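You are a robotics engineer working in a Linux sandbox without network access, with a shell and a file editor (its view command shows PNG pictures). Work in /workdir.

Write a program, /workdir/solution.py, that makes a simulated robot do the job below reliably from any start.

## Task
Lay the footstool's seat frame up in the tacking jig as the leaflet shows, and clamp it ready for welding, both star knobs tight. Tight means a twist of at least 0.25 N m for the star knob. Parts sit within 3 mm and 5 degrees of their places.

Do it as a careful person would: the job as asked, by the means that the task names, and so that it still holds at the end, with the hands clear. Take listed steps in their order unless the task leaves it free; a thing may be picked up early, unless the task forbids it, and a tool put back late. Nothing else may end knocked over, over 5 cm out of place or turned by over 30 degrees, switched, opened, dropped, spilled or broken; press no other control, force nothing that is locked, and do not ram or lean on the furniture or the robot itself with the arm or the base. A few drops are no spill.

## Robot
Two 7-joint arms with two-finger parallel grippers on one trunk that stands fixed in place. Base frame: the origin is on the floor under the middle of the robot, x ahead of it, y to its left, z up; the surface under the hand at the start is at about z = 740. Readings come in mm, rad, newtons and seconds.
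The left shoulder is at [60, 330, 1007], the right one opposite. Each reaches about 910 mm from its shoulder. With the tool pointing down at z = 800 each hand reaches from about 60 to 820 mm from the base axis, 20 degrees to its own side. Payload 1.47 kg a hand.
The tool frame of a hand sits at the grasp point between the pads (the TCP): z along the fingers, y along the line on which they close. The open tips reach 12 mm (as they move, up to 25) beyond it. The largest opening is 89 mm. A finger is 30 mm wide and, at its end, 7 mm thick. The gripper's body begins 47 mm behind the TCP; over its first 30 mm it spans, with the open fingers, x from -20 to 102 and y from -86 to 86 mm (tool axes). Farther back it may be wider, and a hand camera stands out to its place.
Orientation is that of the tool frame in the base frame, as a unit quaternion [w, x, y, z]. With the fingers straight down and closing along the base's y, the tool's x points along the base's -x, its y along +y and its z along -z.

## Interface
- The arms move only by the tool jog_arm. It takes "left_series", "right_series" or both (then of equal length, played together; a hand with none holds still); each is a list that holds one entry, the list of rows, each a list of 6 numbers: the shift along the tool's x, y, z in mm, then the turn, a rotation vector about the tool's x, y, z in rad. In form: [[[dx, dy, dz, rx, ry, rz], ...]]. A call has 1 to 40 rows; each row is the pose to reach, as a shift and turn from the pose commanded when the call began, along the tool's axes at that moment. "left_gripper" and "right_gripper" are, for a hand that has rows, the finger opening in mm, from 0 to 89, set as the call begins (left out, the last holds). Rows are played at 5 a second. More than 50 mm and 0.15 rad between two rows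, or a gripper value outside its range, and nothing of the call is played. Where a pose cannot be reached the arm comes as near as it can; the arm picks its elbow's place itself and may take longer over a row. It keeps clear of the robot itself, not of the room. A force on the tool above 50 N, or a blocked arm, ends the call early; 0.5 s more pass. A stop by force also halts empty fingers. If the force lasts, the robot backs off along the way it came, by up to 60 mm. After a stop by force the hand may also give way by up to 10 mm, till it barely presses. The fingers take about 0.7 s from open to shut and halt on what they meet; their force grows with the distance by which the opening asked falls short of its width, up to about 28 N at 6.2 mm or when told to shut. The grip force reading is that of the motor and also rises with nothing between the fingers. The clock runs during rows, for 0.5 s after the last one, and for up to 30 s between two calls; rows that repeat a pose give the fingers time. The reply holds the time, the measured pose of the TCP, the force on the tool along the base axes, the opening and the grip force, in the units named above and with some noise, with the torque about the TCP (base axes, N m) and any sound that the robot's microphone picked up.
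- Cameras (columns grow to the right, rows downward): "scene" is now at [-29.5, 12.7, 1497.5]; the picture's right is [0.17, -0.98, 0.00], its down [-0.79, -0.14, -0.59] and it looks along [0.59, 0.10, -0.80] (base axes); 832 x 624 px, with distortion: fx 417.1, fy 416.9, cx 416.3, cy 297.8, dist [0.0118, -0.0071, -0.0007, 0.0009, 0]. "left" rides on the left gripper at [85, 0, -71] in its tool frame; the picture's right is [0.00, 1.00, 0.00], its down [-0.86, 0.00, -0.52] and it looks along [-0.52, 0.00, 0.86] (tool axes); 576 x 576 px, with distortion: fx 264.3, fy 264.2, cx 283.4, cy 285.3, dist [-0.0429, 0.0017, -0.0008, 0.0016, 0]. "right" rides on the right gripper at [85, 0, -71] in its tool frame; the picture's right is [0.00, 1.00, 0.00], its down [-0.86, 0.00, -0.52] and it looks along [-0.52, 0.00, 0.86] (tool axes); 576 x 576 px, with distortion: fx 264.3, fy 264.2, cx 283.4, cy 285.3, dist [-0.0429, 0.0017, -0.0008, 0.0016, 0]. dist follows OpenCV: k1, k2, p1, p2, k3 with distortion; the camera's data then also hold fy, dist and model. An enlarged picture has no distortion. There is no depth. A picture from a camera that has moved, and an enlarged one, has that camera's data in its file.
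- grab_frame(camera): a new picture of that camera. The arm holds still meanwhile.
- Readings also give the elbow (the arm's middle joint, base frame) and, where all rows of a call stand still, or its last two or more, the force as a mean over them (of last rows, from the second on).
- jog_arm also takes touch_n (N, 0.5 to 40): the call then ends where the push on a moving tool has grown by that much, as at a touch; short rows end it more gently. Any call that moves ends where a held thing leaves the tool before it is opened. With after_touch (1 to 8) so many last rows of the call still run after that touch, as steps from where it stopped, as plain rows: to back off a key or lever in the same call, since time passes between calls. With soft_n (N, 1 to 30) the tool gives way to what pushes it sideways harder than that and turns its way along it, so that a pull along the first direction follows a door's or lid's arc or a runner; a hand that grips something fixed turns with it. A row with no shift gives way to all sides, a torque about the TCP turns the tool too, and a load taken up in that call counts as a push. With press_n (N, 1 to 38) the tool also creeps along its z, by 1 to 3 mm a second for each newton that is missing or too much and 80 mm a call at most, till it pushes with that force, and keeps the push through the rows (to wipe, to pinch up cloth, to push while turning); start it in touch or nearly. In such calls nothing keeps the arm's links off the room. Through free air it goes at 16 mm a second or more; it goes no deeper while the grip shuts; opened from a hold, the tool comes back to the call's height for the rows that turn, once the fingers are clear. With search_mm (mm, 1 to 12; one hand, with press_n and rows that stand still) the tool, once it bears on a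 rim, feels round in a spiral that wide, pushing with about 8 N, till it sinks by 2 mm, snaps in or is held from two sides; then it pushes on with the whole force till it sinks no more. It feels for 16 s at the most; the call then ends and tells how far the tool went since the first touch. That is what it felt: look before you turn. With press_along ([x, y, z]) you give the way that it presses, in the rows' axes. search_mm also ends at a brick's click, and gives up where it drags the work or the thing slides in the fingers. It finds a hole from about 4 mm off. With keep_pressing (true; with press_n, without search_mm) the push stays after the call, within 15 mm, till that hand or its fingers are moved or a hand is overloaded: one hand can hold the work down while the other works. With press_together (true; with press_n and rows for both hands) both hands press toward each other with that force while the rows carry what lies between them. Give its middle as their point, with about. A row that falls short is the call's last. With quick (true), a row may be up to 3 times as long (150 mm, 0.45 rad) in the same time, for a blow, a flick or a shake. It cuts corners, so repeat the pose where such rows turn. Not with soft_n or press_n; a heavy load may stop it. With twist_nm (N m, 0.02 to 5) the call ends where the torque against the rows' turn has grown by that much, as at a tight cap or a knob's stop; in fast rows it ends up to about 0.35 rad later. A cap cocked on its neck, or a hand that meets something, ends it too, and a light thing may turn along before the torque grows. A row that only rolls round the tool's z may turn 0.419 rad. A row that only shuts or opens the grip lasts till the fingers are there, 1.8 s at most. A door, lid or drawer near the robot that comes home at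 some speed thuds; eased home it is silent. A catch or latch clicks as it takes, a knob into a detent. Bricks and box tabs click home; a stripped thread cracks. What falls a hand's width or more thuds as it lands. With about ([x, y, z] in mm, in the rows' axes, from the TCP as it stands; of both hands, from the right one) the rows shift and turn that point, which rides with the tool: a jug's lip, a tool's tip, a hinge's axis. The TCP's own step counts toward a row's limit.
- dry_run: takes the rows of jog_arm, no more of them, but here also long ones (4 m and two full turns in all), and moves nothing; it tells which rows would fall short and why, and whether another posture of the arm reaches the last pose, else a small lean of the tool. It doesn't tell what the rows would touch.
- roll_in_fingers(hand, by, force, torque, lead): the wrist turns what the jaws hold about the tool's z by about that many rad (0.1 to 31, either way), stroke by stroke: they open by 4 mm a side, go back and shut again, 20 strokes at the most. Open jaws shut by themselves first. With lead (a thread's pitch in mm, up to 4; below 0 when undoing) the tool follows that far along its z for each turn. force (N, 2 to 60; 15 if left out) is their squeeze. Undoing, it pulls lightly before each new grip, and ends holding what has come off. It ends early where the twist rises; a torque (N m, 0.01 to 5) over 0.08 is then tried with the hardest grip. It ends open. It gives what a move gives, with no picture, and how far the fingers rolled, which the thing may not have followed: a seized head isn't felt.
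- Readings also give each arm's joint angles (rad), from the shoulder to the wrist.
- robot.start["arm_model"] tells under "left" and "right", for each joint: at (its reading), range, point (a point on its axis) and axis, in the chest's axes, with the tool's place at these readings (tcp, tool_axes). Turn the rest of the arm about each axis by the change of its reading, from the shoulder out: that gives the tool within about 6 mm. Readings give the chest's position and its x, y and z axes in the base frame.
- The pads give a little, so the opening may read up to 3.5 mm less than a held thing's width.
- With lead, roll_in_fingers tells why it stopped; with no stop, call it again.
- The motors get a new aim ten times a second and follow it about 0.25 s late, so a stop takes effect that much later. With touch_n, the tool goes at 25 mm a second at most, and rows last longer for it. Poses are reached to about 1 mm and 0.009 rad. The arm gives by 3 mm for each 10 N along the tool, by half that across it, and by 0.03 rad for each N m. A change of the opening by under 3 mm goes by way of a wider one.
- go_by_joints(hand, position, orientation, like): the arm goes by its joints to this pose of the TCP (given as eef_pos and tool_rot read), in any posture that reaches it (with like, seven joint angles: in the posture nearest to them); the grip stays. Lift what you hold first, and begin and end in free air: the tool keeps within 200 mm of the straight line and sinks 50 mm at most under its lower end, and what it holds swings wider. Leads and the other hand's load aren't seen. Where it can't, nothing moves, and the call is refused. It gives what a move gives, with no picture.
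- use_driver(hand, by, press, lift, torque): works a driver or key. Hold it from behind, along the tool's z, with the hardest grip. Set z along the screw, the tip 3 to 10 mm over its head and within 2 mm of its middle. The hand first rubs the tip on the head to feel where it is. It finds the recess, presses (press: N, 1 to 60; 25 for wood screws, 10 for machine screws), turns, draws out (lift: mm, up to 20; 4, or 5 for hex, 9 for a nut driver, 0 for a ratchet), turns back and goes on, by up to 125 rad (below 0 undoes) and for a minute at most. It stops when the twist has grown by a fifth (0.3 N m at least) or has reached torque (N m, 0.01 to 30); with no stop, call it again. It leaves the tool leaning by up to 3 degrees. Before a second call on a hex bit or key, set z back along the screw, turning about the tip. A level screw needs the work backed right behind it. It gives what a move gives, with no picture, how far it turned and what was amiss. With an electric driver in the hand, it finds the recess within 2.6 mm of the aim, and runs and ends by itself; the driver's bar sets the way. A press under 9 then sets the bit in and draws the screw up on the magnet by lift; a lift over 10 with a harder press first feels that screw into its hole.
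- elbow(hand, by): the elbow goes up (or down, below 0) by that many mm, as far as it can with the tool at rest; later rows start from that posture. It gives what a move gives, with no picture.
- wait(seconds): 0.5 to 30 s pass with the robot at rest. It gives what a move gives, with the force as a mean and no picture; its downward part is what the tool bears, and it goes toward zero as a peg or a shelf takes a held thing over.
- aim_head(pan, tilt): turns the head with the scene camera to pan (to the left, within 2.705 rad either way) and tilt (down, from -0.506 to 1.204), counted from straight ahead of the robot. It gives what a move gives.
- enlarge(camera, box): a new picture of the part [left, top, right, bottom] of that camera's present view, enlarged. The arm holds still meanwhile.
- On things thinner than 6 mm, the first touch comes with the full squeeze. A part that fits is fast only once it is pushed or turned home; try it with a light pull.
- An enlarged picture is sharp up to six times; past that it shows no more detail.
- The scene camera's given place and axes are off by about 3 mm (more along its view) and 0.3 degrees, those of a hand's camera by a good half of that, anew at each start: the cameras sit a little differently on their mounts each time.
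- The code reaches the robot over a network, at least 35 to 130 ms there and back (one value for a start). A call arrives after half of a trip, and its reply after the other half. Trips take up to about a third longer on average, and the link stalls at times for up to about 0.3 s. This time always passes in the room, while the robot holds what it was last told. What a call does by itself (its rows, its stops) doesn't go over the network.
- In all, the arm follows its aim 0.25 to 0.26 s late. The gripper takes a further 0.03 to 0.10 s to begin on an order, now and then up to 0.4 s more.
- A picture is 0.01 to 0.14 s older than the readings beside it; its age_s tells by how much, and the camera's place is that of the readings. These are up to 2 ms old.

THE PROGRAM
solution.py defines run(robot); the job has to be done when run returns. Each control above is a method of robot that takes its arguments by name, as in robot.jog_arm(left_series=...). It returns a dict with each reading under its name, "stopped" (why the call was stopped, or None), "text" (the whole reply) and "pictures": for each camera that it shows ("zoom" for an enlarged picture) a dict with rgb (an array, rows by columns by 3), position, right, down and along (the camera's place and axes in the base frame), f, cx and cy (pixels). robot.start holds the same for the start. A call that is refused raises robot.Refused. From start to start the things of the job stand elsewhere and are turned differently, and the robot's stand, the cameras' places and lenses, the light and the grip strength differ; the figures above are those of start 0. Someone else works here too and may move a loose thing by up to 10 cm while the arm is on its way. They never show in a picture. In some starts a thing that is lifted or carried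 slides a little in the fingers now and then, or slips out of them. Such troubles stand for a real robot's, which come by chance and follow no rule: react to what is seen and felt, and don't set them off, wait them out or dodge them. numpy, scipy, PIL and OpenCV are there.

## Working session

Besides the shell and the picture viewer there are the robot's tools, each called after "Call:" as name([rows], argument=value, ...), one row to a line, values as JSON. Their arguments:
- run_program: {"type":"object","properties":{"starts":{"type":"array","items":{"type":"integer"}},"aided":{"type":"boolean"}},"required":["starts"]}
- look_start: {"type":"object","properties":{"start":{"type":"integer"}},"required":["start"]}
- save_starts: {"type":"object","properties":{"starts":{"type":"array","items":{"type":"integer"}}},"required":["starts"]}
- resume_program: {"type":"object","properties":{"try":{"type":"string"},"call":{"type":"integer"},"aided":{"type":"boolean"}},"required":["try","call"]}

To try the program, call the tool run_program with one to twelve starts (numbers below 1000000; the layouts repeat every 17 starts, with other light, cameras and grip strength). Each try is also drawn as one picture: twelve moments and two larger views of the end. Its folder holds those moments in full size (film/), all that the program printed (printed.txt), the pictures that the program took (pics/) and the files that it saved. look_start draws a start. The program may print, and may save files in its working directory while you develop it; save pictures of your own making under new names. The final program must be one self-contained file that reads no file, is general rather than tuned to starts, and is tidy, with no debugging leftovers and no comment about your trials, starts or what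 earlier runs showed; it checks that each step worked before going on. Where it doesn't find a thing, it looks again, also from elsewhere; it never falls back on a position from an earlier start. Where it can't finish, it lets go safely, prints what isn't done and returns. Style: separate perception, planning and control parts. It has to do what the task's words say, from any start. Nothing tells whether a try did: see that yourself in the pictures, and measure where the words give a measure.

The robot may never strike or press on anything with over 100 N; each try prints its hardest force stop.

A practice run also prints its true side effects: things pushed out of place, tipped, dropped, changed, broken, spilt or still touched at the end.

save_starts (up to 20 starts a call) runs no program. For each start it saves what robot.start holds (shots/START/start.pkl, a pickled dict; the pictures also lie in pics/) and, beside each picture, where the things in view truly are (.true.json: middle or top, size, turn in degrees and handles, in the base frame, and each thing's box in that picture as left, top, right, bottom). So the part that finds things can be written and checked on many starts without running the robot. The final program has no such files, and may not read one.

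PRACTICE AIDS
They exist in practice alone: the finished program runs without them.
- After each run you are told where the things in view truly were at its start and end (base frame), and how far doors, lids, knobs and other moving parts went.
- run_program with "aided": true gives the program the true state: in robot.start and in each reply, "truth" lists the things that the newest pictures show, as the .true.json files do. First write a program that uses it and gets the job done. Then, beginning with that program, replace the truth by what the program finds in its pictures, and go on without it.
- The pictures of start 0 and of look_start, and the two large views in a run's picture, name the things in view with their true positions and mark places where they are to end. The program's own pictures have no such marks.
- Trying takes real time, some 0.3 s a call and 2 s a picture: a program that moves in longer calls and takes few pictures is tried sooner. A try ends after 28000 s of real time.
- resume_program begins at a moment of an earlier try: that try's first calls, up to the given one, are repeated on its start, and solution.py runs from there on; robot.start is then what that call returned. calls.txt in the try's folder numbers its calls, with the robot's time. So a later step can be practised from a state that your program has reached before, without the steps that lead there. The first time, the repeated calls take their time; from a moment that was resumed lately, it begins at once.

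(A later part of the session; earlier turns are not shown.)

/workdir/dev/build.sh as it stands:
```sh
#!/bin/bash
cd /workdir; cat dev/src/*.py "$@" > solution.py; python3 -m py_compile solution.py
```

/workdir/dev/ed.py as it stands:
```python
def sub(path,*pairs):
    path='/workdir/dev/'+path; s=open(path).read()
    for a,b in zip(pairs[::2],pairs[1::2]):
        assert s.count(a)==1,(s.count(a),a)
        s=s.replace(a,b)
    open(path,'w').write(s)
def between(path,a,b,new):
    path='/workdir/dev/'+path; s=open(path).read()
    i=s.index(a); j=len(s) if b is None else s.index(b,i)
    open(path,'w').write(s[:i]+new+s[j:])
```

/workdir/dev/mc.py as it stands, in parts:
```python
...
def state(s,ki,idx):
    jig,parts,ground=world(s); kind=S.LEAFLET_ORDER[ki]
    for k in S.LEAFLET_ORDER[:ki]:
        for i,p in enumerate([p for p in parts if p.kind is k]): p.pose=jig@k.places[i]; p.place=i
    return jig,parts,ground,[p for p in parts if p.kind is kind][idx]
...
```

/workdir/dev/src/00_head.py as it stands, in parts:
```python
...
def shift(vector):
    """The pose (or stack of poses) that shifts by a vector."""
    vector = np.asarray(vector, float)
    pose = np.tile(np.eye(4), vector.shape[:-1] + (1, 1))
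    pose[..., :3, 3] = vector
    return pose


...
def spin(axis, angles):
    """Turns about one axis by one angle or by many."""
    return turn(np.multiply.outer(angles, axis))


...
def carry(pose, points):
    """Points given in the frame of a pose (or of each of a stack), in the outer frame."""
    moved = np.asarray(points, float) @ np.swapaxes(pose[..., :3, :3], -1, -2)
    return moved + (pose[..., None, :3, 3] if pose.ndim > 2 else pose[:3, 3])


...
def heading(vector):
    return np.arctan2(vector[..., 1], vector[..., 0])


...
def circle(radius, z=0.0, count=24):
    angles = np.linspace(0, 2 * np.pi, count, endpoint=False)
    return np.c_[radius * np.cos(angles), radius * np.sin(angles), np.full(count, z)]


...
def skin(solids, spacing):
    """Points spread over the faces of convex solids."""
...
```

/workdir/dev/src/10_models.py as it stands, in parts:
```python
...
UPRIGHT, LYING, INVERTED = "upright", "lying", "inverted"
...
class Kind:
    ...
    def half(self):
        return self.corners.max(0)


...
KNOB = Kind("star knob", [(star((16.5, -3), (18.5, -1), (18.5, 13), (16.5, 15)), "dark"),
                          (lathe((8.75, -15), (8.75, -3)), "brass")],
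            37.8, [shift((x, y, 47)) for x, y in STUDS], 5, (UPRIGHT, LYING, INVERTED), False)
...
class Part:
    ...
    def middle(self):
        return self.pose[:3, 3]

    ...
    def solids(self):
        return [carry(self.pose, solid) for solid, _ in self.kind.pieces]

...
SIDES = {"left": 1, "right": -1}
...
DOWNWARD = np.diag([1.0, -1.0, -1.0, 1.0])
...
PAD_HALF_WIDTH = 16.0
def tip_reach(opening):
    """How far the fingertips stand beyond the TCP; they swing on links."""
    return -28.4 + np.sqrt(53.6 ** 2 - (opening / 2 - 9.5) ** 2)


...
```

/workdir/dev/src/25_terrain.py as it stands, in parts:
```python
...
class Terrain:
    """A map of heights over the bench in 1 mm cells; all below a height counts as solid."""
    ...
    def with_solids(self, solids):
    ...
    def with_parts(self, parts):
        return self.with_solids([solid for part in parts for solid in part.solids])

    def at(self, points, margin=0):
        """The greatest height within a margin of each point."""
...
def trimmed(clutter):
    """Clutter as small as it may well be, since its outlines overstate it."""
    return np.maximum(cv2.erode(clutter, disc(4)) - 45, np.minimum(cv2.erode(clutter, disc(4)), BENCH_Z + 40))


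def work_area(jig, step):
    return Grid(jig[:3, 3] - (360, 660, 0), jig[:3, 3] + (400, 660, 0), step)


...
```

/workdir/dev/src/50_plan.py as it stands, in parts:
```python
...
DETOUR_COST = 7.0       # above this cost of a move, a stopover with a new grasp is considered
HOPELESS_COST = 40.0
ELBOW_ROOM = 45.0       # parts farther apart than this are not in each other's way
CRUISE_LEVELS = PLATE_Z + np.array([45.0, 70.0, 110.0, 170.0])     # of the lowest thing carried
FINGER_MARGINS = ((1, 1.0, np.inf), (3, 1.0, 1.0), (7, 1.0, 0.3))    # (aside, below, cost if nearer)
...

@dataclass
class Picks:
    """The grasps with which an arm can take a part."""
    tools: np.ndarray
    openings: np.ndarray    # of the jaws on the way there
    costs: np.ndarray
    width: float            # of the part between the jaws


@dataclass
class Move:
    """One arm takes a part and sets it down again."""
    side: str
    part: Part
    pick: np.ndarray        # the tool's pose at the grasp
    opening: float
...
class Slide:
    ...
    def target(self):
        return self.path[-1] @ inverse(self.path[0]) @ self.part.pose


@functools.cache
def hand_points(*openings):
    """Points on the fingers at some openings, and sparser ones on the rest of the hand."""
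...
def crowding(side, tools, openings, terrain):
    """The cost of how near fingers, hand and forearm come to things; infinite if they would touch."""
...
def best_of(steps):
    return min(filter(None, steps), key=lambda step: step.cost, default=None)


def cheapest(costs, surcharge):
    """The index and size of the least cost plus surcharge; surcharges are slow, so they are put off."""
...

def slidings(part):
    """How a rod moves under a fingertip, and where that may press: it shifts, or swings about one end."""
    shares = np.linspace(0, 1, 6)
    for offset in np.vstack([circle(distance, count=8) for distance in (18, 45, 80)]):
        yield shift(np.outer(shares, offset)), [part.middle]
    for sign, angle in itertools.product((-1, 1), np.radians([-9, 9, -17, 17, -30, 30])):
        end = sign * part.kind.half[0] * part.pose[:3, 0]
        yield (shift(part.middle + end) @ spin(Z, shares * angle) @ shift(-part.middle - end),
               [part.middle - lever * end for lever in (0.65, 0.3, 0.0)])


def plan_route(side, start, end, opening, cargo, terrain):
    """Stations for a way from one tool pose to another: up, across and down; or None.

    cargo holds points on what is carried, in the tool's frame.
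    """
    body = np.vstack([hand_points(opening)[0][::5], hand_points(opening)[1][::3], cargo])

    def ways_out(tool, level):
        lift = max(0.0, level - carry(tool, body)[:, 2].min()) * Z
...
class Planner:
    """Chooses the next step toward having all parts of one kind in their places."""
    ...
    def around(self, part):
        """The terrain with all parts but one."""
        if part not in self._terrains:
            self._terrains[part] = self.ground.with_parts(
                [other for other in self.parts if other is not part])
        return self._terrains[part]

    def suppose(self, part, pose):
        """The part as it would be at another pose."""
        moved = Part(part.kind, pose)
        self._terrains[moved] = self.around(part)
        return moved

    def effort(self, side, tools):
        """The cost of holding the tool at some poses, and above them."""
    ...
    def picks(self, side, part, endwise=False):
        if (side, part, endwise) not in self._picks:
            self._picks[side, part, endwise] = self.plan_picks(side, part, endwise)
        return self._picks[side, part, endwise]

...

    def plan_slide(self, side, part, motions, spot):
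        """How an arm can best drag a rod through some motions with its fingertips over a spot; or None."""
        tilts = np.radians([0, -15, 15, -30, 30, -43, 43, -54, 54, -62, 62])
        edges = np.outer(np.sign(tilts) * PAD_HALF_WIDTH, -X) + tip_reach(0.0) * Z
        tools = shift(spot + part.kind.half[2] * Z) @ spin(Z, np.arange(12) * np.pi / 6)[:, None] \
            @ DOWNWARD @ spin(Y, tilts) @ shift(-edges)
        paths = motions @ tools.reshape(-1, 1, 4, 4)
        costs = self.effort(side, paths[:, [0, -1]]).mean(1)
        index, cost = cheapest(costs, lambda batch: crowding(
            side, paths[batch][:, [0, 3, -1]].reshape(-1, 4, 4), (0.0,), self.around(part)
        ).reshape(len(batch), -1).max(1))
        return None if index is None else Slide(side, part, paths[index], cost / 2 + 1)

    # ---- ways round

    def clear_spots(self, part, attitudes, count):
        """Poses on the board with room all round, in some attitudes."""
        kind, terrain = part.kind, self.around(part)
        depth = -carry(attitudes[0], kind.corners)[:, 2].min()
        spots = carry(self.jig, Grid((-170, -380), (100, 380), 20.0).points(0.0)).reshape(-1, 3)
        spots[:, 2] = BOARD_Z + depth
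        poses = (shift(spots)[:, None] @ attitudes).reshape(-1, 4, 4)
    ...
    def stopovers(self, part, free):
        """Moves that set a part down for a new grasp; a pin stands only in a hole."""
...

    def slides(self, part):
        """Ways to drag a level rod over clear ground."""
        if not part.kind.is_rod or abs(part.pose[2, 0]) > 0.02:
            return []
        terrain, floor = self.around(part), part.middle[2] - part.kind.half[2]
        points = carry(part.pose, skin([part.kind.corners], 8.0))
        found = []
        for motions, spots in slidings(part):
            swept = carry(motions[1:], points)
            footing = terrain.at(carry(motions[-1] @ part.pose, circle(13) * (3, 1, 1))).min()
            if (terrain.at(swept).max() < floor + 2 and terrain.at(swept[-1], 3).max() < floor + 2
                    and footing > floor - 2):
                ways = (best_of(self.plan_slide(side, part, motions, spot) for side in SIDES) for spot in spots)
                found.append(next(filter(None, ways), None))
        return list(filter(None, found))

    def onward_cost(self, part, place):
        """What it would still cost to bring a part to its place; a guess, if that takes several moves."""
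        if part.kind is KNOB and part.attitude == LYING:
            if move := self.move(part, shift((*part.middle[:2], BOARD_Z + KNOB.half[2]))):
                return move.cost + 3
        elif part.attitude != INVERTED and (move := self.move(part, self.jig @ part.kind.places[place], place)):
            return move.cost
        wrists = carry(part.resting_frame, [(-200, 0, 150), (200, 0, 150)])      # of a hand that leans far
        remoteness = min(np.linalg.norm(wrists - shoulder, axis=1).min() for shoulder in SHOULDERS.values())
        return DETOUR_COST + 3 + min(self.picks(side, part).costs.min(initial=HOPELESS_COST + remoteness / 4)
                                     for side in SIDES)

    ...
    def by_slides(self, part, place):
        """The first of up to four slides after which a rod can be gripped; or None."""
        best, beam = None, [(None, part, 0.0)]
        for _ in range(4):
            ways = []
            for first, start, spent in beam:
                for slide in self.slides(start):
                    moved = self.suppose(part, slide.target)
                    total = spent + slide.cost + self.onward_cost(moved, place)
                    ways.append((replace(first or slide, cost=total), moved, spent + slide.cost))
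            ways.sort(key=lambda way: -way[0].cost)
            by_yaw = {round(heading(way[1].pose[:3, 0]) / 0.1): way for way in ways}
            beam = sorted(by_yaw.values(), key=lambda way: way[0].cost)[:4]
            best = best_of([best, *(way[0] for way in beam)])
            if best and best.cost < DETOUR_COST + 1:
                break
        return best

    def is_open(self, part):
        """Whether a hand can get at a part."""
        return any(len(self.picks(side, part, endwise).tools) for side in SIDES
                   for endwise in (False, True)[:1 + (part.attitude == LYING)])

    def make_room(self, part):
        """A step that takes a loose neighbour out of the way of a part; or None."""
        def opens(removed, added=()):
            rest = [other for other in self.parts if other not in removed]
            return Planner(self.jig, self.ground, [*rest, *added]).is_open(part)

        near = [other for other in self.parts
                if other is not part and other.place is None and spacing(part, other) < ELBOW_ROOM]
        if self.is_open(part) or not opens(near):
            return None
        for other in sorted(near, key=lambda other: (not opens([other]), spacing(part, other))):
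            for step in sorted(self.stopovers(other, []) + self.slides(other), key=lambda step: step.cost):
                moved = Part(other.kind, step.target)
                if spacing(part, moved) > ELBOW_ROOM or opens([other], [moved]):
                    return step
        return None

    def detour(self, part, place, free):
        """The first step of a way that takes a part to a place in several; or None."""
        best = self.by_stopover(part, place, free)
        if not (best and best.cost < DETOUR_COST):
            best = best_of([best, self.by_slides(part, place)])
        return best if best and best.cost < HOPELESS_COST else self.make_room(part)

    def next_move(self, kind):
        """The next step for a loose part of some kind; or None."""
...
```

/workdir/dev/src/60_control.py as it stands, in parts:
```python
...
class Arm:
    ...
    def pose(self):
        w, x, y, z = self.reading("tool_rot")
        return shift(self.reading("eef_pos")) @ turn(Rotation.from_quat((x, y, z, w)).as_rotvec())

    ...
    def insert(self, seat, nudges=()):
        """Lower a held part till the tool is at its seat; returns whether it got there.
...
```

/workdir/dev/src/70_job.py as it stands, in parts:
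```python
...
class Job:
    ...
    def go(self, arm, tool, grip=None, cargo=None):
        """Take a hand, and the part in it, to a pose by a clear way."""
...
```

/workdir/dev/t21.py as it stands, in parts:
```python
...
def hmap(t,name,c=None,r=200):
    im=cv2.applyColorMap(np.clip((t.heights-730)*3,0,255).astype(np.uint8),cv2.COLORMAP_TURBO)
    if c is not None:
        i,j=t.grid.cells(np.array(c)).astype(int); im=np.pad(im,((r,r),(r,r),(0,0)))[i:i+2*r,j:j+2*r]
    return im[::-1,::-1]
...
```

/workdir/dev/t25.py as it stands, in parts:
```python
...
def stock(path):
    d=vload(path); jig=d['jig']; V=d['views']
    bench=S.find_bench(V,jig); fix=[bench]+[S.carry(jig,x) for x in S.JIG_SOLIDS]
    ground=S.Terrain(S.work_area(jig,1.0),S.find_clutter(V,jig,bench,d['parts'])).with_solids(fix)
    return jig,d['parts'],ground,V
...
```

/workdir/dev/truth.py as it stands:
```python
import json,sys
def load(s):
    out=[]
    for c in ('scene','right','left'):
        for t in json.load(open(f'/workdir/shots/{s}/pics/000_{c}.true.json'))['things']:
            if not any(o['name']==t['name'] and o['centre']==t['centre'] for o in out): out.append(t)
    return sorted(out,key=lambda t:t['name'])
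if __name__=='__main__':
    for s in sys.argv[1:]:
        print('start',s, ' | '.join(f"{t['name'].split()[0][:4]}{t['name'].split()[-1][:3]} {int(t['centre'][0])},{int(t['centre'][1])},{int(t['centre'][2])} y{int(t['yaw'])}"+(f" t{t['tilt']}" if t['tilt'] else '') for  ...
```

```bash
cd /workdir; cat dev/mc.py dev/mc.sh dev/t25.py dev/mcv.py; cat dev/exp.py; tail -30 dev/mc2.txt
```

```text
"""mc.py make | run i n [ids]: random displaced parts; can the planner bring them home?"""
from t21 import *
import os
def state(s,ki,idx):
    jig,parts,ground=world(s); kind=S.LEAFLET_ORDER[ki]
    for k in S.LEAFLET_ORDER[:ki]:
        for i,p in enumerate([p for p in parts if p.kind is k]): p.pose=jig@k.places[i]; p.place=i
    return jig,parts,ground,[p for p in parts if p.kind is kind][idx]
def make():
    rng=np.random.default_rng(1); cases=[]
    for s,rep in [(s,0) for s in range(17)]+[(s,r) for r in (1,2,3) for s in range(17)]:
        for ki,kind in enumerate(S.LEAFLET_ORDER[:1] if rep else S.LEAFLET_ORDER):
            for idx in range(len(kind.places)):
                jig,parts,ground,p=state(s,ki,idx); ter=ground.with_parts([q for q in parts if q is not p])
                pts=S.skin([kind.corners],4.)
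                for mode in ('move','drop'):
                    for t in range(300):
                        if mode=='move':
                            a=rng.uniform(0,7); pose=S.shift(rng.uniform(50,100)*np.array([np.cos(a),np.sin(a),0]))@p.pose
                            if kind is S.PIN and p.attitude=='upright' and t%2: pose=S.shift(pose[:3,3])@S.turn(rng.uniform(0,7)*S.Z)@S.ATTITUDES['lying']
                        elif kind.is_rod: pose=S.shift(p.middle+np.r_[rng.normal(0,10,2),0])@S.turn((S.heading(p.pose[:3,0])+rng.normal(0,.1))*S.Z)
                        else:
                            att='lying' if kind is S.PIN else kind.attitudes[rng.integers(len(kind.attitudes))]
                            pose=S.shift(p.middle+np.r_[rng.normal(0,25,2),0])@S.turn(rng.uniform(0,7)*S.Z)@S.ATTITUDES[att]
                        w=S.carry(pose,pts); h=ter.at(w); fl=ter.at(pose[:3,3][None])[0]
                        if 735<fl<752 and ter.at(w,3 if mode=='move' else 0).max()<fl+1 and ter.at(S.carry(pose,pts*.5)).min()>fl-1:
                            pose[2,3]+=fl-w[:,2].min(); cases.append((s,ki,idx,mode,pose)); break
    pickle.dump(cases,open('/workdir/data/mc.pkl','wb')); print(len(cases))
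def solve(case,verbose=False):
    s,ki,idx,mode,pose=case; jig,parts,ground,p=state(s,ki,idx); p.pose=pose; kind=p.kind; out=[]
    others=[q for q in parts if q.kind is kind and q is not p]
    for it in range(9):
        pl=S.Planner(jig,ground,parts); free=list(range(len(kind.places)))
        m=S.best_of(pl.move(p,jig@kind.places[i],i) for i in free)
        if not m or m.cost>S.DETOUR_COST:
            i=min(free,key=lambda i:np.linalg.norm((jig@kind.places[i])[:3,3]-(300,p.middle[1],766)))
            m=S.best_of([m,pl.detour(p,i,free)])
        if m is None:
            if others:      # the others of its kind go first
                free=sorted(free,key=lambda i:-np.linalg.norm((jig@kind.places[i])[:3,3]-(300,p.middle[1],766)))
                for q in others: parts.remove(q)
                others=[]; continue
            if 'T' not in out:
                out.append('T'); fix=S.Terrain(ground.grid,np.zeros_like(ground.heights)).with_solids([S.carry(jig,x) for x in S.JIG_SOLIDS]).heights
                cl=np.where(ground.heights>np.maximum(fix,741),ground.heights,0).astype(np.float32)
                ground=S.Terrain(ground.grid,np.maximum(np.where(cl>0,np.maximum(fix,740),ground.heights),S.trimmed(cl)).astype(np.float32)); continue
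            return False,out
        out.append(('S' if isinstance(m,S.Slide) else 'M' if m.place is not None else 'X')+('' if m.part is p else '*')+f'{m.cost:.0f}')
        m.part.pose=m.target
        if m.part is p and getattr(m,'place',None) is not None: return True,out
    return False,out
if __name__=='__main__':
    if sys.argv[1]=='make': make()
    else:
        cases=pickle.load(open('/workdir/data/mc.pkl','rb')); i,n=map(int,sys.argv[2:4])
        ids=[int(a) for a in sys.argv[4:]] or range(len(cases))
        for c in list(ids)[i::n]:
            t0=time.time(); ok,out=solve(cases[c]); s,ki,idx,mode,pose=cases[c]; k=S.LEAFLET_ORDER[ki]
            print(c,'ok' if ok else 'FAIL',s,k.name.replace(' ','_'),mode,S.Part(k,pose).attitude,*pose[:3,3].round().astype(int),' '.join(out),f'{time.time()-t0:.0f}s',flush=True)
export OMP_NUM_THREADS=1 OPENBLAS_NUM_THREADS=1; o=$1; shift; (python3 mc.py run 0 2 $@ > a.txt 2>&1 & python3 mc.py run 1 2 $@ > b.txt 2>&1; wait); sort -n a.txt b.txt > $o
from vload import *
from t21 import hmap
def stock(path):
    d=vload(path); jig=d['jig']; V=d['views']
    bench=S.find_bench(V,jig); fix=[bench]+[S.carry(jig,x) for x in S.JIG_SOLIDS]
    ground=S.Terrain(S.work_area(jig,1.0),S.find_clutter(V,jig,bench,d['parts'])).with_solids(fix)
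    return jig,d['parts'],ground,V
if __name__=='__main__':
    ims=[]
    for f,c in (('017_start42/v276',(651,569,747)),('017_start48/v285',(803,241,747))):
        jig,parts,ground,V=stock(f'/workdir/runs/{f}_stock.pkl')
        pickle.dump((jig,[(p.kind.name,p.pose,p.place) for p in parts],ground.heights),open(f'/workdir/data/case{f[9:11]}.pkl','wb'))
        ims.append(cv2.resize(hmap(ground.with_parts(parts),'',c,100),(400,400),interpolation=0))
        crops(V,c,100,'/tmp/b.png',[],400,2); ims.append(cv2.imread('/tmp/b.png')[:400])
    cv2.imwrite('/tmp/a.png',np.vstack([np.hstack(ims[:2]),np.hstack(ims[2:])]))
from mc import *
cases=pickle.load(open('/workdir/data/mc.pkl','rb')); ims=[]
for c in map(int,sys.argv[1:]):
    s,ki,idx,mode,pose=cases[c]; jig,parts,ground,p=state(s,ki,idx); p.pose=pose
    im=cv2.resize(hmap(ground.with_parts(parts),'',p.middle[:2],100),(200,200),interpolation=0).copy()
    cv2.putText(im,f'{c} L{s} {p.middle[0]:.0f},{p.middle[1]:.0f}',(2,14),0,.45,(255,255,255),1); ims.append(np.pad(im,((2,2),(2,2),(0,0))))
while len(ims)%6: ims.append(ims[0]*0)
cv2.imwrite('/tmp/a.png',np.vstack([np.hstack(ims[i:i+6]) for i in range(0,len(ims),6)]))


def run(robot):
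    job=Job(Rig(robot)); job.set_up(); rig=job.rig; _QUIET[0]=True
    pin=min([p for p in job.parts if p.kind is PIN and p.attitude==LYING],key=lambda p:p.middle[0])
    def planner(): return Planner(job.jig,job.ground,job.parts)
    # to a roomy spot on the bench or board
    home=None
    def bring():
        for pose in planner().clear_spots(pin,spin(Z,np.array([np.pi,np.pi+.8,np.pi-.8,np.pi/2,-np.pi/2]))@ATTITUDES[LYING],25):
            if job.terrain(pin).at(pose[:3,3][None],45)[0]<752 and (m:=planner().move(pin,pose)): return job.carry_out(m)
        for pose in planner().clear_spots(pin,spin(Z,np.array([np.pi,np.pi+.8,np.pi-.8,np.pi/2,-np.pi/2]))@ATTITUDES[LYING],25):
            if (m:=planner().move(pin,pose)): return job.carry_out(m)
    bring(); print('at',_r(pin.middle),_r(pin.pose[:3,2],2),[ (r,float(job.terrain(pin).at(pin.middle[None],r)[0])) for r in (25,35,45)])
    def see(arm,expect):
        views=[rig.look(n,pin.middle+box_corners((-70,-70,-7),(70,70,7))) for n in ('left','right','scene')]
        best=None
        for k in np.arange(-40,41,8):
            for j in (-10,0,10):
                q=settle(Part(PIN,shift(expect.resting_frame[:3,:2]@(j,k))@expect.pose),views,job.terrain(pin))
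                if best is None or q.match>best.match: best=q
        F=pin.resting_frame; d=(best.middle-pin.middle)@F[:3,:3]; a=np.degrees(wrap(heading(best.pose[:3,2])-heading(pin.pose[:3,2])))
        pin.pose=best.pose; return f'moved {_r(d)} turned {a:.0f} m{best.match:.2f}'
    def drag(name,along,across,tilt,yaw,force):
        F=pin.resting_frame; best=None
        for side in SIDES:
          for flip in (0,np.pi):
            for t in {tilt,-tilt}:
                t=np.radians(t); e=-np.sign(t)*PAD_HALF_WIDTH*X*(abs(tilt)>15)+tip_reach(0.)*Z
                tool=F@shift((0,-across/2,7))@turn((np.radians(yaw)+flip)*Z)@DOWNWARD@turn(t*Y)@shift(-e)
                path=shift(np.outer(np.linspace(0,1,6),F[:3,:2]@(along,2*across)))@tool
                c=planner().effort(side,path).mean()+crowding(side,path,(0.,),job.terrain(pin)).max()
                if best is None or c<best[0]: best=(c,side,path)
        c,side,path=best
        if not np.isfinite(c): print(name,'no pose'); return
        arm=rig.arms[side]; job.park(*(s for s in SIDES if s!=side))
        path=job.approach(arm,pin,path[0],0.)@path
        hit=arm.feel(shift(-3*Z)@path[0],2.,gently=10); e0=(arm.pose-path[0])[:3,3]
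        st=arm.press([arm.aim]*3+[r for a,b in zip(path,path[1:]) for r in glide(side,a,b,4.)]+[path[-1]],force); e1=(arm.pose-path[-1])[:3,3]
        arm.travel(shift(4*Z)@arm.aim,step=2.); arm.travel(shift(HOVER*Z)@arm.aim,step=15.)
        print(name,hit,_r(e0),_r(e1),st,see(arm,Part(PIN,shift(F[:3,:2]@(along,across))@pin.pose)))
    def grasp(name,tools,width,opening):
        best=None
        for side in SIDES:
            T=pin.resting_frame@tools; c=planner().effort(side,T)+crowding(side,T,(opening,width),job.terrain(pin))*(name[0]!='r')
            if best is None or c.min()<best[0]: best=(c.min(),side,T[c.argmin()])
        c,side,tool=best
        if not np.isfinite(c): print(name,'no pose'); return
        arm=rig.arms[side]; job.park(*(s for s in SIDES if s!=side))
        tool=job.approach(arm,pin,tool,opening)@tool
        hit=arm.feel(tool,3.); e0=(arm.pose-tool)[:3,3]; arm.set_grip(0.); w0=arm.opening
        arm.travel(shift(30*Z)@tool,step=15.); arm.travel(shift((0,30,30))@tool,shift(30*Z)@tool); w1=arm.opening
        g=Part(PIN,arm.pose@inverse(tool)@pin.pose); s=locate_in_hand(g,arm.pose,job.watch(g,*SIDES),job.terrain(pin))
        arm.feel(shift(-2*Z)@tool,3.,gently=8); arm.set_grip(w1+4.4); arm.travel(shift(HOVER*Z)@tool,step=15.)
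        print(name,hit,_r(e0),w0,w1,'hand',_r(s.middle-g.middle),_r(np.degrees(misplacement(s,g.pose)[1])),round(s.match,2),see(arm,pin))
    E=end_grasps(PIN)[0]; ln=np.degrees(angle_between(E[:,:3,2],-Z)).round()
    def rolled(deg): return spin(X,np.radians([deg,-deg]))[:,None]@shift((4,0,-4.8))@spin(Z,np.array([0,np.pi]))@DOWNWARD@shift(-tip_reach(14.)*Z)
    trials=[lambda:grasp('end 0 aside',E[[0,2,15,17]],44.,49.),lambda:grasp('end 20',E[ln==20],44.,49.),lambda:grasp('end 40',E[ln==40],44.,54.),lambda:grasp('end 60',E[ln==60],44.,49.),
      lambda:grasp('rolled 8',rolled(8).reshape(-1,4,4),14.,19.),
      lambda:drag('axial flat',20,0,0,90,6.),lambda:drag('axial tilt30',-20,0,30,0,6.),lambda:drag('axial tilt30 skew40',20,0,30,40,6.),lambda:drag('axial tilt12 across',-20,0,12,90,6.),
      lambda:drag('roll flat',0,18,0,90,4.),lambda:drag('roll tilt12',0,-18,12,90,4.)]
    for t in trials:
        try: t()
        except Trouble as e:
            print('TROUBLE',e); job.recover(); _QUIET[0]=True
            pin=min([p for p in job.parts if p.kind is PIN and p.attitude==LYING],key=lambda p:p.middle[0])
1011 ok 12 stop_pin move lying 489 434 747 X4 M3 1s
1012 ok 12 stop_pin drop lying 515 392 747 X6 M3 2s
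1013 ok 12 stop_pin move upright 523 224 772 M0 0s
1014 ok 12 stop_pin drop lying 478 163 747 X7 M3 1s
1015 ok 13 stop_pin move upright 730 407 762 M0 0s
1016 FAIL 13 stop_pin drop lying 630 349 757 T 1s
1017 ok 13 stop_pin move upright 596 115 772 M0 0s
1018 ok 13 stop_pin drop lying 540 99 757 M3 0s
1019 ok 13 stop_pin move upright 464 259 762 M0 0s
1020 ok 13 stop_pin drop lying 463 184 747 M3 0s
1021 ok 13 stop_pin move lying 517 68 757 X5 M3 2s
1022 ok 13 stop_pin drop lying 464 106 747 M3 0s
1023 ok 14 stop_pin move lying 507 463 747 M3 0s
1024 ok 14 stop_pin drop lying 409 455 747 X5 M2 1s
1025 ok 14 stop_pin move upright 429 53 772 M1 0s
1026 ok 14 stop_pin drop lying 419 119 757 M3 0s
1027 ok 14 stop_pin move lying 410 312 757 M5 0s
1028 ok 14 stop_pin drop lying 360 324 747 M4 0s
1029 ok 14 stop_pin move lying 666 165 757 X*1 X5 M2 2s
1030 ok 14 stop_pin drop lying 763 217 747 M4 0s
1031 ok 15 stop_pin move upright 351 600 762 M1 0s
1032 ok 15 stop_pin drop lying 347 528 747 M5 0s
1033 ok 15 stop_pin move upright 626 523 762 M0 0s
1034 ok 15 stop_pin drop lying 622 510 747 X6 M3 2s
1035 ok 15 stop_pin move lying 424 496 747 M7 0s
1036 ok 15 stop_pin drop lying 408 456 757 X5 M3 1s
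1037 ok 15 stop_pin move upright 450 344 772 M1 0s
1038 ok 15 stop_pin drop lying 425 282 757 X4 M3 2s
1039 ok 16 stop_pin move upright 654 491 772 M0 0s
1040 FAIL 16 stop_pin drop lying 542 593 747 T 1s
```

```bash
cd /workdir/dev; bash build.sh; grep FAIL mc2.txt; python3 mcv.py 150 301 306 706 839 841 866 892 893 894 978 982 1008 1016 1040 329 361 518; cat t21.py | head -40
```

```text
150 FAIL 4 stop_pin move lying 206 333 747 T 1s
301 FAIL 8 stop_pin move lying 811 348 747 T 1s
306 FAIL 8 stop_pin drop lying 643 533 747 T 1s
329 FAIL 8 clamp_bar move upright 955 -246 746 T 1s
361 FAIL 9 leg_socket move upright 919 -447 761 T 0s
518 FAIL 13 clamp_bar move upright 968 -403 746 T 1s
706 FAIL 8 stop_pin drop lying 742 271 758 X*0 T 2s
839 FAIL 8 stop_pin move lying 764 581 747 T 1s
841 FAIL 8 stop_pin move lying 842 350 747 T 1s
866 FAIL 11 stop_pin drop lying 511 89 758 T 1s
892 FAIL 14 stop_pin drop lying 377 326 747 T 1s
893 FAIL 14 stop_pin move lying 827 233 747 T 1s
894 FAIL 14 stop_pin drop lying 762 168 747 T 1s
978 FAIL 8 stop_pin drop lying 792 295 747 T 1s
982 FAIL 8 stop_pin drop lying 656 589 747 T 1s
1008 FAIL 12 stop_pin drop lying 613 433 747 T 1s
1016 FAIL 13 stop_pin drop lying 630 349 757 T 1s
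1040 FAIL 16 stop_pin drop lying 542 593 747 T 1s
from t18 import *
import cv2
np.set_printoptions(precision=1,suppress=True,linewidth=150)
def upto(s,kind):
    jig,parts,ground=world(s)
    for k in S.LEAFLET_ORDER:
        if k is kind: break
        for i,p in enumerate([p for p in parts if p.kind is k]): p.pose=jig@k.places[i]; p.place=i
    return jig,parts,ground
def hmap(t,name,c=None,r=200):
    im=cv2.applyColorMap(np.clip((t.heights-730)*3,0,255).astype(np.uint8),cv2.COLORMAP_TURBO)
    if c is not None:
        i,j=t.grid.cells(np.array(c)).astype(int); im=np.pad(im,((r,r),(r,r),(0,0)))[i:i+2*r,j:j+2*r]
    return im[::-1,::-1]
if __name__=='__main__':
  ims=[]
  for s,kind,c in ((4,S.THIN_TUBE,(223,-387)),(4,S.BAR,(443,434)),(13,S.BAR,(915,-396))):
    jig,parts,ground=upto(s,kind); pl=S.Planner(jig,ground,parts)
    p=min([p for p in parts if p.kind is kind],key=lambda p:np.linalg.norm(p.middle[:2]-c))
    ims.append(hmap(ground.with_parts(parts),'',c))
    print(s,kind.name,[pl.picks(sd,p).costs.min(initial=99) for sd in S.SIDES])
    R=[]
    for sl in pl.slides(p):
        q=pl.suppose(p,sl.target); R.append((pl.onward_cost(q,0),sl.cost,*q.middle[:2],np.degrees(S.heading(q.pose[:3,0])),lean(sl.pick),*[pl.picks(sd,q).costs.min(initial=99) for sd in S.SIDES]))
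    print(np.array(sorted(R))[:8])
  cv2.imwrite('/tmp/a.png',np.hstack(ims))
```

View /tmp/a.png

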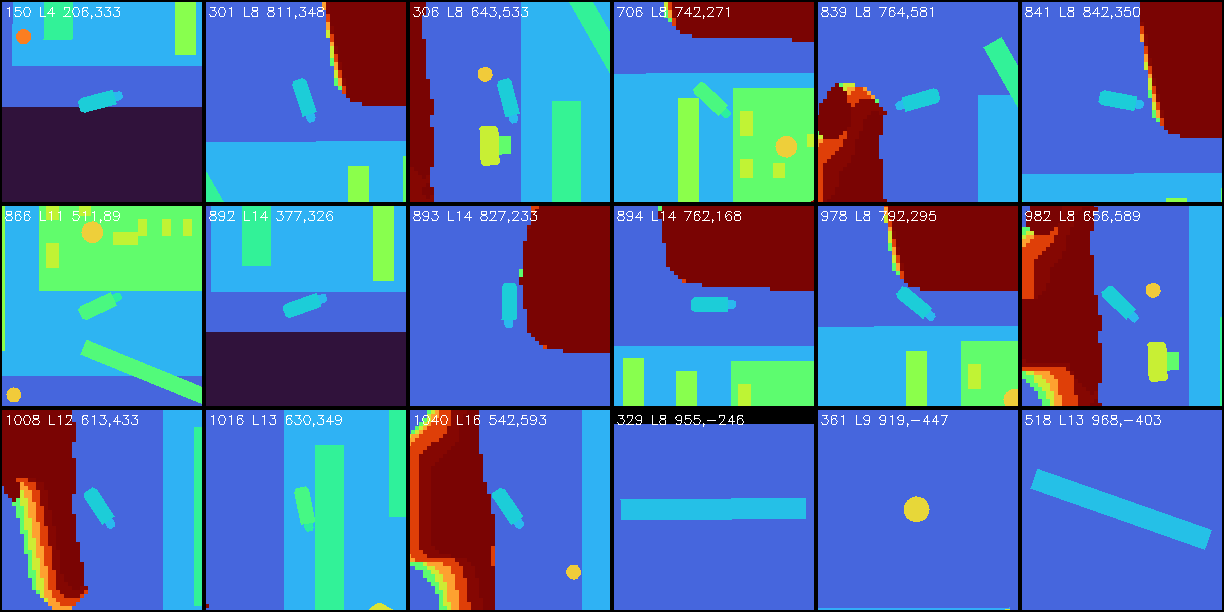

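```bash
cd /workdir/dev; cat > /tmp/e.py <<'EOF'
import sys; sys.path.insert(0,'/workdir/dev')
from ed import *
between('src/50_plan.py','@dataclass\nclass Slide:','@functools.cache\ndef hand_points','''@dataclass
class Slide:
    """One arm presses its shut fingers on a lying part and drags it to where it can be gripped."""
    side: str
    part: Part
    path: np.ndarray        # the tool's poses as it drags
    target: np.ndarray      # the part's pose at the end
    cost: float

    @property
    def pick(self):
        return self.path[0]


''')
between('src/50_plan.py','def slidings(part):','def plan_route','''def fingertips(axis, leans, yaws):
    """Tool poses, leaning about their x or y, that have the lowest edge of the shut fingers at the origin."""
    leans = np.radians(np.unique(np.outer(leans, (-1, 1))))
    edges = np.outer(np.sign(leans), np.cross(Z, axis)) * (PAD_HALF_WIDTH, 6.5, 0) + tip_reach(0.0) * Z
    tools = spin(Z, np.radians(yaws))[:, None] @ DOWNWARD @ spin(axis, leans) @ shift(-edges)
    return tools.reshape(-1, 4, 4)


def rod_slidings(part):
    """A rod shifts under the fingertips, or swings about one end: its motions, each with sets of tool paths."""
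    tools = shift(part.kind.half[2] * Z) @ fingertips(Y, SLIDE_LEANS, np.arange(0, 360, 30))[:, None]
    for offset in np.vstack([circle(distance, count=8) for distance in (18, 45, 80)]):
        motions = shift(np.outer(SLIDE_SHARES, offset))
        yield motions, [motions @ shift(part.middle) @ tools]
    for sign, angle in itertools.product((-1, 1), np.radians([-9, 9, -17, 17, -30, 30])):
        end = sign * part.kind.half[0] * part.pose[:3, 0]
        motions = shift(part.middle + end) @ spin(Z, SLIDE_SHARES * angle) @ shift(-part.middle - end)
        yield motions, [motions @ shift(part.middle - lever * end) @ tools for lever in (0.65, 0.3, 0.0)]


def round_slidings(part):
    """A round part slides along its axis, and rolls across it half as far as the fingertips go."""
    frame, skews = part.resting_frame, np.add.outer((0, 180), (-40, -20, 0, 20, 40)).ravel()
    tops = frame @ shift([(x, 0, part.kind.width / 2) for x in (-7, 3, 13)])[:, None]
    tools = tops @ np.vstack([fingertips(Y, SLIDE_LEANS, skews), fingertips(X, (15, 30, 40), skews + 90)])
    for distance in (-45, -25, -12, 12, 25, 45):
        motions = shift(np.outer(SLIDE_SHARES * distance, frame[:3, 0]))
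        yield motions, [motions @ tools.reshape(-1, 1, 4, 4)]
    tools = tops @ np.vstack([fingertips(Y, (12,), (90, 270)) @ shift((0, 0, 0)), fingertips(X, (0, 15, 30, 40), (90, 270))])
    for distance in (-20, -10, 10, 20):
        strokes = shift(np.outer((2 * SLIDE_SHARES - 0.5) * distance, frame[:3, 1]))
        yield shift(np.outer(SLIDE_SHARES * distance, frame[:3, 1])), [strokes @ tools.reshape(-1, 1, 4, 4)]


''')
sub('src/50_plan.py',"np.vstack([fingertips(Y, (12,), (90, 270)) @ shift((0, 0, 0)), fingertips(X, (0, 15, 30, 40), (90, 270))])","fingertips(X, (0, 15, 30, 40), (90, 270))",
'CRUISE_LEVELS =','''SLIDE_LEANS = (0, 15, 30, 43, 54, 62)       # degrees
SLIDE_SHARES = np.linspace(0, 1, 6)
CRUISE_LEVELS =''')
between('src/50_plan.py','    def plan_slide(','    # ---- ways round','''    def plan_slide(self, side, part, paths, target):
        """The best of some tool paths by which an arm can drag a part to a target; or None."""
        costs = self.effort(side, paths[:, [0, -1]]).mean(1)
        index, cost = cheapest(costs, lambda batch: crowding(
            side, paths[batch][:, [0, 3, -1]].reshape(-1, 4, 4), (0.0,), self.around(part)
        ).reshape(len(batch), -1).max(1))
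        if index is None:
            return None
        return Slide(side, part, paths[index], target, cost / 2 + (1 if part.kind.is_rod else 3))

''')
between('src/50_plan.py','    def slides(self, part):','    def onward_cost','''    def slides(self, part):
        """Ways to drag a level rod, pin or socket over clear ground."""
        kind, frame, terrain = part.kind, part.resting_frame, self.around(part)
        if kind is KNOB or not (kind.is_rod or part.attitude == LYING) or abs(frame[2, 0]) > 0.02:
            return []
        points = carry(part.pose, skin([kind.corners], 8.0))
        floor = part.solids[0][:, 2].min()
        base = carry(frame, circle(13) * ((3, 1, 1) if kind.is_rod else (1.2, 0.6, 1)))
        found = []
        for motions, choices in (rod_slidings if kind.is_rod else round_slidings)(part):
            swept = carry(motions[1:], points)
            if (terrain.at(swept).max() < floor + 2 and terrain.at(swept[-1], 3).max() < floor + 2
                    and terrain.at(carry(motions[-1], base)).min() > floor - 2):
                ways = (best_of(self.plan_slide(side, part, paths, motions[-1] @ part.pose) for side in SIDES)
                        for paths in choices)
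                found.append(next(filter(None, ways), None))
        return list(filter(None, found))

    def grasp_cost(self, part):
        """The cost of the best grasp of a part by either arm; infinite if no hand can get at it."""
        return min(self.picks(side, part, endwise).costs.min(initial=np.inf) for side in SIDES
                   for endwise in (False, True)[:1 + (part.attitude == LYING)])

''')
sub('src/50_plan.py','''        return DETOUR_COST + 3 + min(self.picks(side, part).costs.min(initial=HOPELESS_COST + remoteness / 4)
                                     for side in SIDES)''','''        return DETOUR_COST + 3 + min(self.grasp_cost(part), HOPELESS_COST + remoteness / 4)''',
'after which a rod can be gripped','after which a part can be gripped',
'''            by_yaw = {round(heading(way[1].pose[:3, 0]) / 0.1): way for way in ways}
            beam = sorted(by_yaw.values(), key=lambda way: way[0].cost)[:4]''',
'''            by_heading = {round(heading(way[1].pose[:3, 0] if part.kind.is_rod else way[1].middle - part.middle)
                                / 0.1): way for way in ways}
            beam = sorted(by_heading.values(), key=lambda way: way[0].cost)[:4]''',
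'''    def is_open(self, part):
        """Whether a hand can get at a part."""
        return any(len(self.picks(side, part, endwise).tools) for side in SIDES
                   for endwise in (False, True)[:1 + (part.attitude == LYING)])

''','',
"return Planner(self.jig, self.ground, [*rest, *added]).is_open(part)","return np.isfinite(Planner(self.jig, self.ground, [*rest, *added]).grasp_cost(part))",
"if self.is_open(part) or not opens(near):","if opens([]) or not opens(near):")
EOF
python3 /tmp/e.py; bash build.sh; bash mc.sh mc3.txt 150 301 306 706 839 841 866 892 893 894 978 982 1008 1016 1040; cat mc3.txt
```

```text
150 ok 4 stop_pin move lying 206 333 747 S20 X9 M3 3s
301 FAIL 8 stop_pin move lying 811 348 747 T 5s
306 ok 8 stop_pin drop lying 643 533 747 S15 X5 M3 5s
706 FAIL 8 stop_pin drop lying 742 271 758 X*0 S18 S18 S18 S18 S18 S18 S18 S18 5s
839 ok 8 stop_pin move lying 764 581 747 T S16 X6 M3 4s
841 FAIL 8 stop_pin move lying 842 350 747 T 1s
866 ok 11 stop_pin drop lying 511 89 758 S6 M3 1s
892 ok 14 stop_pin drop lying 377 326 747 S6 M3 1s
893 ok 14 stop_pin move lying 827 233 747 T S22 S18 X9 M3 8s
894 ok 14 stop_pin drop lying 762 168 747 S8 M4 2s
978 FAIL 8 stop_pin drop lying 792 295 747 T 1s
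982 ok 8 stop_pin drop lying 656 589 747 T S19 S16 X6 M3 10s
1008 ok 12 stop_pin drop lying 613 433 747 S17 X6 M3 2s
1016 ok 13 stop_pin drop lying 630 349 757 S10 X5 M3 3s
1040 ok 16 stop_pin drop lying 542 593 747 S31 S26 S22 S18 X6 M3 7s
```

```bash
cd /workdir/dev; cat > t26.py <<'EOF'
from mc import *
K={k.name:k for k in S.LEAFLET_ORDER}
def case(n):
    jig,P,h=pickle.load(open(f'/workdir/data/case{n}.pkl','rb'))
    return jig,[S.Part(K[k],p,1,pl) for k,p,pl in P],S.Terrain(S.work_area(jig,1.),h)
def tight(jig,ground):
    fix=S.Terrain(ground.grid,np.zeros_like(ground.heights)).with_solids([S.carry(jig,x) for x in S.JIG_SOLIDS]).heights
    cl=np.where(ground.heights>np.maximum(fix,741),ground.heights,0).astype(np.float32)
    return S.Terrain(ground.grid,np.maximum(np.where(cl>0,np.maximum(fix,740),ground.heights),S.trimmed(cl)).astype(np.float32))
def play(jig,parts,ground,kind,n=10):
    for it in range(n):
        if all(p.place is not None for p in parts if p.kind is kind): print('done'); return
        t0=time.time()
        for nm,g in (('full',ground),('tight',tight(jig,ground))):
            m=S.Planner(jig,g,parts).next_move(kind)
            if m: break
        if not m: print('FAIL'); return
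        print(nm,type(m).__name__,m.part.kind.name,m.part.middle,'>',m.target[:3,3],getattr(m,'place',None),m.side,round(m.cost,1),lean(m.pick),f'{time.time()-t0:.0f}s')
        m.part.pose=m.target; m.part.place=getattr(m,'place',None)
if __name__=='__main__':
    for n in (42,48): play(*case(n),S.PIN)
    cases=pickle.load(open('/workdir/data/mc.pkl','rb'))
    s,ki,idx,mode,pose=cases[706]; jig,parts,ground,p=state(s,ki,idx); p.pose=pose
    play(jig,parts,ground,S.PIN)
EOF
python3 t26.py
```

```text
full Slide stop pin [651. 569. 747.] > [690.5 547.4 747. ] None left 14.7 30 3s
full Move stop pin [690.5 547.4 747. ] > [470.1  10.1 757. ] None left 4.9 10 3s
full Move stop pin [470.1  10.1 757. ] > [737.6 -19.8 780.2] 2 right 3.3 35 0s
done
FAIL
full Move long tube [604.7 294.8 760. ] > [609.5 310.  760. ] None left 0.1 0 2s
full Slide stop pin [742.5 270.5 757.5] > [750.8 279.2 757.5] None left 17.9 30 1s
full Slide stop pin [750.8 279.2 757.5] > [742.5 270.5 757.5] None left 17.8 30 1s
full Slide stop pin [742.5 270.5 757.5] > [750.8 279.2 757.5] None left 17.9 30 1s
full Slide stop pin [750.8 279.2 757.5] > [742.5 270.5 757.5] None left 17.8 30 1s
full Slide stop pin [742.5 270.5 757.5] > [750.8 279.2 757.5] None left 17.9 30 1s
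full Slide stop pin [750.8 279.2 757.5] > [742.5 270.5 757.5] None left 17.8 30 1s
full Slide stop pin [742.5 270.5 757.5] > [750.8 279.2 757.5] None left 17.9 30 1s
full Slide stop pin [750.8 279.2 757.5] > [742.5 270.5 757.5] None left 17.8 30 1s
full Slide stop pin [742.5 270.5 757.5] > [750.8 279.2 757.5] None left 17.9 30 1s
```

```bash
cd /workdir/dev; cat > /tmp/t.py <<'EOF'
import sys; sys.path.insert(0,'/workdir/dev')
from t26 import *
cases=pickle.load(open('/workdir/data/mc.pkl','rb'))
s,ki,idx,mode,pose=cases[706]; jig,parts,ground,p=state(s,ki,idx); p.pose=pose
pl=S.Planner(jig,ground,parts); m=pl.detour(p,0,[0,1,2,3]); m.part.pose=m.target
pl=S.Planner(jig,ground,parts)
print(p.middle,p.pose[:3,2])
for sd in S.SIDES:
    for e in (False,True):
        k=pl.picks(sd,p,e); print(sd,e,k.costs,[lean(t) for t in k.tools],[t[:3,0] for t in k.tools])
print(len(pl.stopovers(p,[0,1,2,3])))
print([(m.cost,m.target[:3,3],pl.onward_cost(pl.suppose(p,m.target),0)) for m in pl.stopovers(p,[])[:5]])
jig,parts,ground=case(48); p=[p for p in parts if p.kind is S.PIN and p.place is None]; print([(q.middle,q.pose[:3,2]) for q in p]); p=p[0]
g=tight(jig,ground); pl=S.Planner(jig,g,parts); print([(s.target[:3,3],s.cost) for s in pl.slides(p)])
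cv2.imwrite('/tmp/a.png',np.hstack([cv2.resize(hmap(x.with_parts(parts),'',p.middle[:2],200),(400,400)) for x in (ground,g)]))
print(g.heights.max(), [float(g.at(np.array([[x,190.,0]]))[0]) for x in range(740,900,10)])
EOF
python3 /tmp/t.py; python3 truth.py 14 | tail -5
```

```text
[742.5 270.5 757.5] [0.7 0.7 0. ]
left False [4.5] [45] [array([0.5, 0.5, 0.7])]
left True [] [] []
right False [] [] []
right True [] [] []
0
[]
[(array([802.8, 240.2, 747.7]), array([ 0.5,  0.9, -0.1]))]
[]
1095.0 [740.0, 740.0, 740.0, 740.0, 740.0, 1095.0, 1095.0, 1095.0, 1095.0, 1095.0, 865.0, 865.0, 853.0, 841.0, 829.0, 829.0]
start 14 bluepin 404,141,772 y109 | bluepin 415,437,762 y37 | bluepin 748,175,747 y-91 t90 | bluepin 356,337,747 y90 t91 | longtub 555,195,760 y0 | longtub 555,-215,760 y0 | redbar 615,305,756 y0 | redbar 615,-325,756 y0 | rounsoc 684,-456,761 y-137 | rounsoc 537,-422,771 y171 | rounsoc 617,-279,771 y-133 | shortub 471,248,760 y0 | shortub 639,248,760 y0 | thintub 471,-268,757 y0 | thintub 754,-331,747 y-106 | thintub 427,-80,757 y-90
```

View /tmp/a.png

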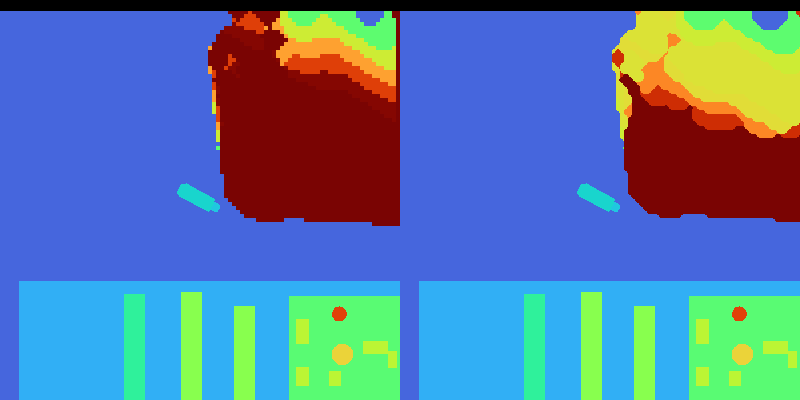

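```bash
cd /workdir/dev; ls ../runs/017_start48/ | head -30; cat > /tmp/t.py <<'EOF'
import sys; sys.path.insert(0,'/workdir/dev')
from t25 import *
jig,parts,ground,V=stock('/workdir/runs/017_start48/v285_stock.pkl')
print(len(V),[v.eye.round() for v in V])
ims=[cv2.resize(v.rgb,(400,400))[...,::-1] for v in V[:8]]
cv2.imwrite('/tmp/a.png',np.vstack([np.hstack(ims[:4]),np.hstack(ims[4:8])]))
EOF
python3 /tmp/t.py
```

```text
calls.txt
d062_loose.jpg
d068_hand.jpg
d074_loose.jpg
d077_loose.jpg
d113_loose.jpg
d147_loose.jpg
d156_hand.jpg
d164_seat.jpg
d168_loose.jpg
d176_hand.jpg
d184_seat.jpg
d189_loose.jpg
d197_hand.jpg
d205_seat.jpg
film
film.png
log.txt
pics
printed.txt
solution.py
v048_stock.pkl
v062_loose.pkl
v068_hand.pkl
v074_loose.pkl
v077_loose.pkl
v111_stock.pkl
v113_loose.pkl
v145_stock.pkl
v147_loose.pkl
12 [array([ -30.,    1., 1494.]), array([ -30.,    1., 1494.]), array([ 528.,  392., 1144.]), array([ 703.,  448., 1133.]), array([ 630.,  244., 1136.]), array([ 491.,  -54., 1065.]), array([ 652.,  -56., 1074.]), array([ 527., -409., 1147.]), array([ 707., -468., 1135.]), array([ 628., -265., 1139.]), array([ 490.,   31., 1067.]), array([ 652.,   38., 1076.])]
```

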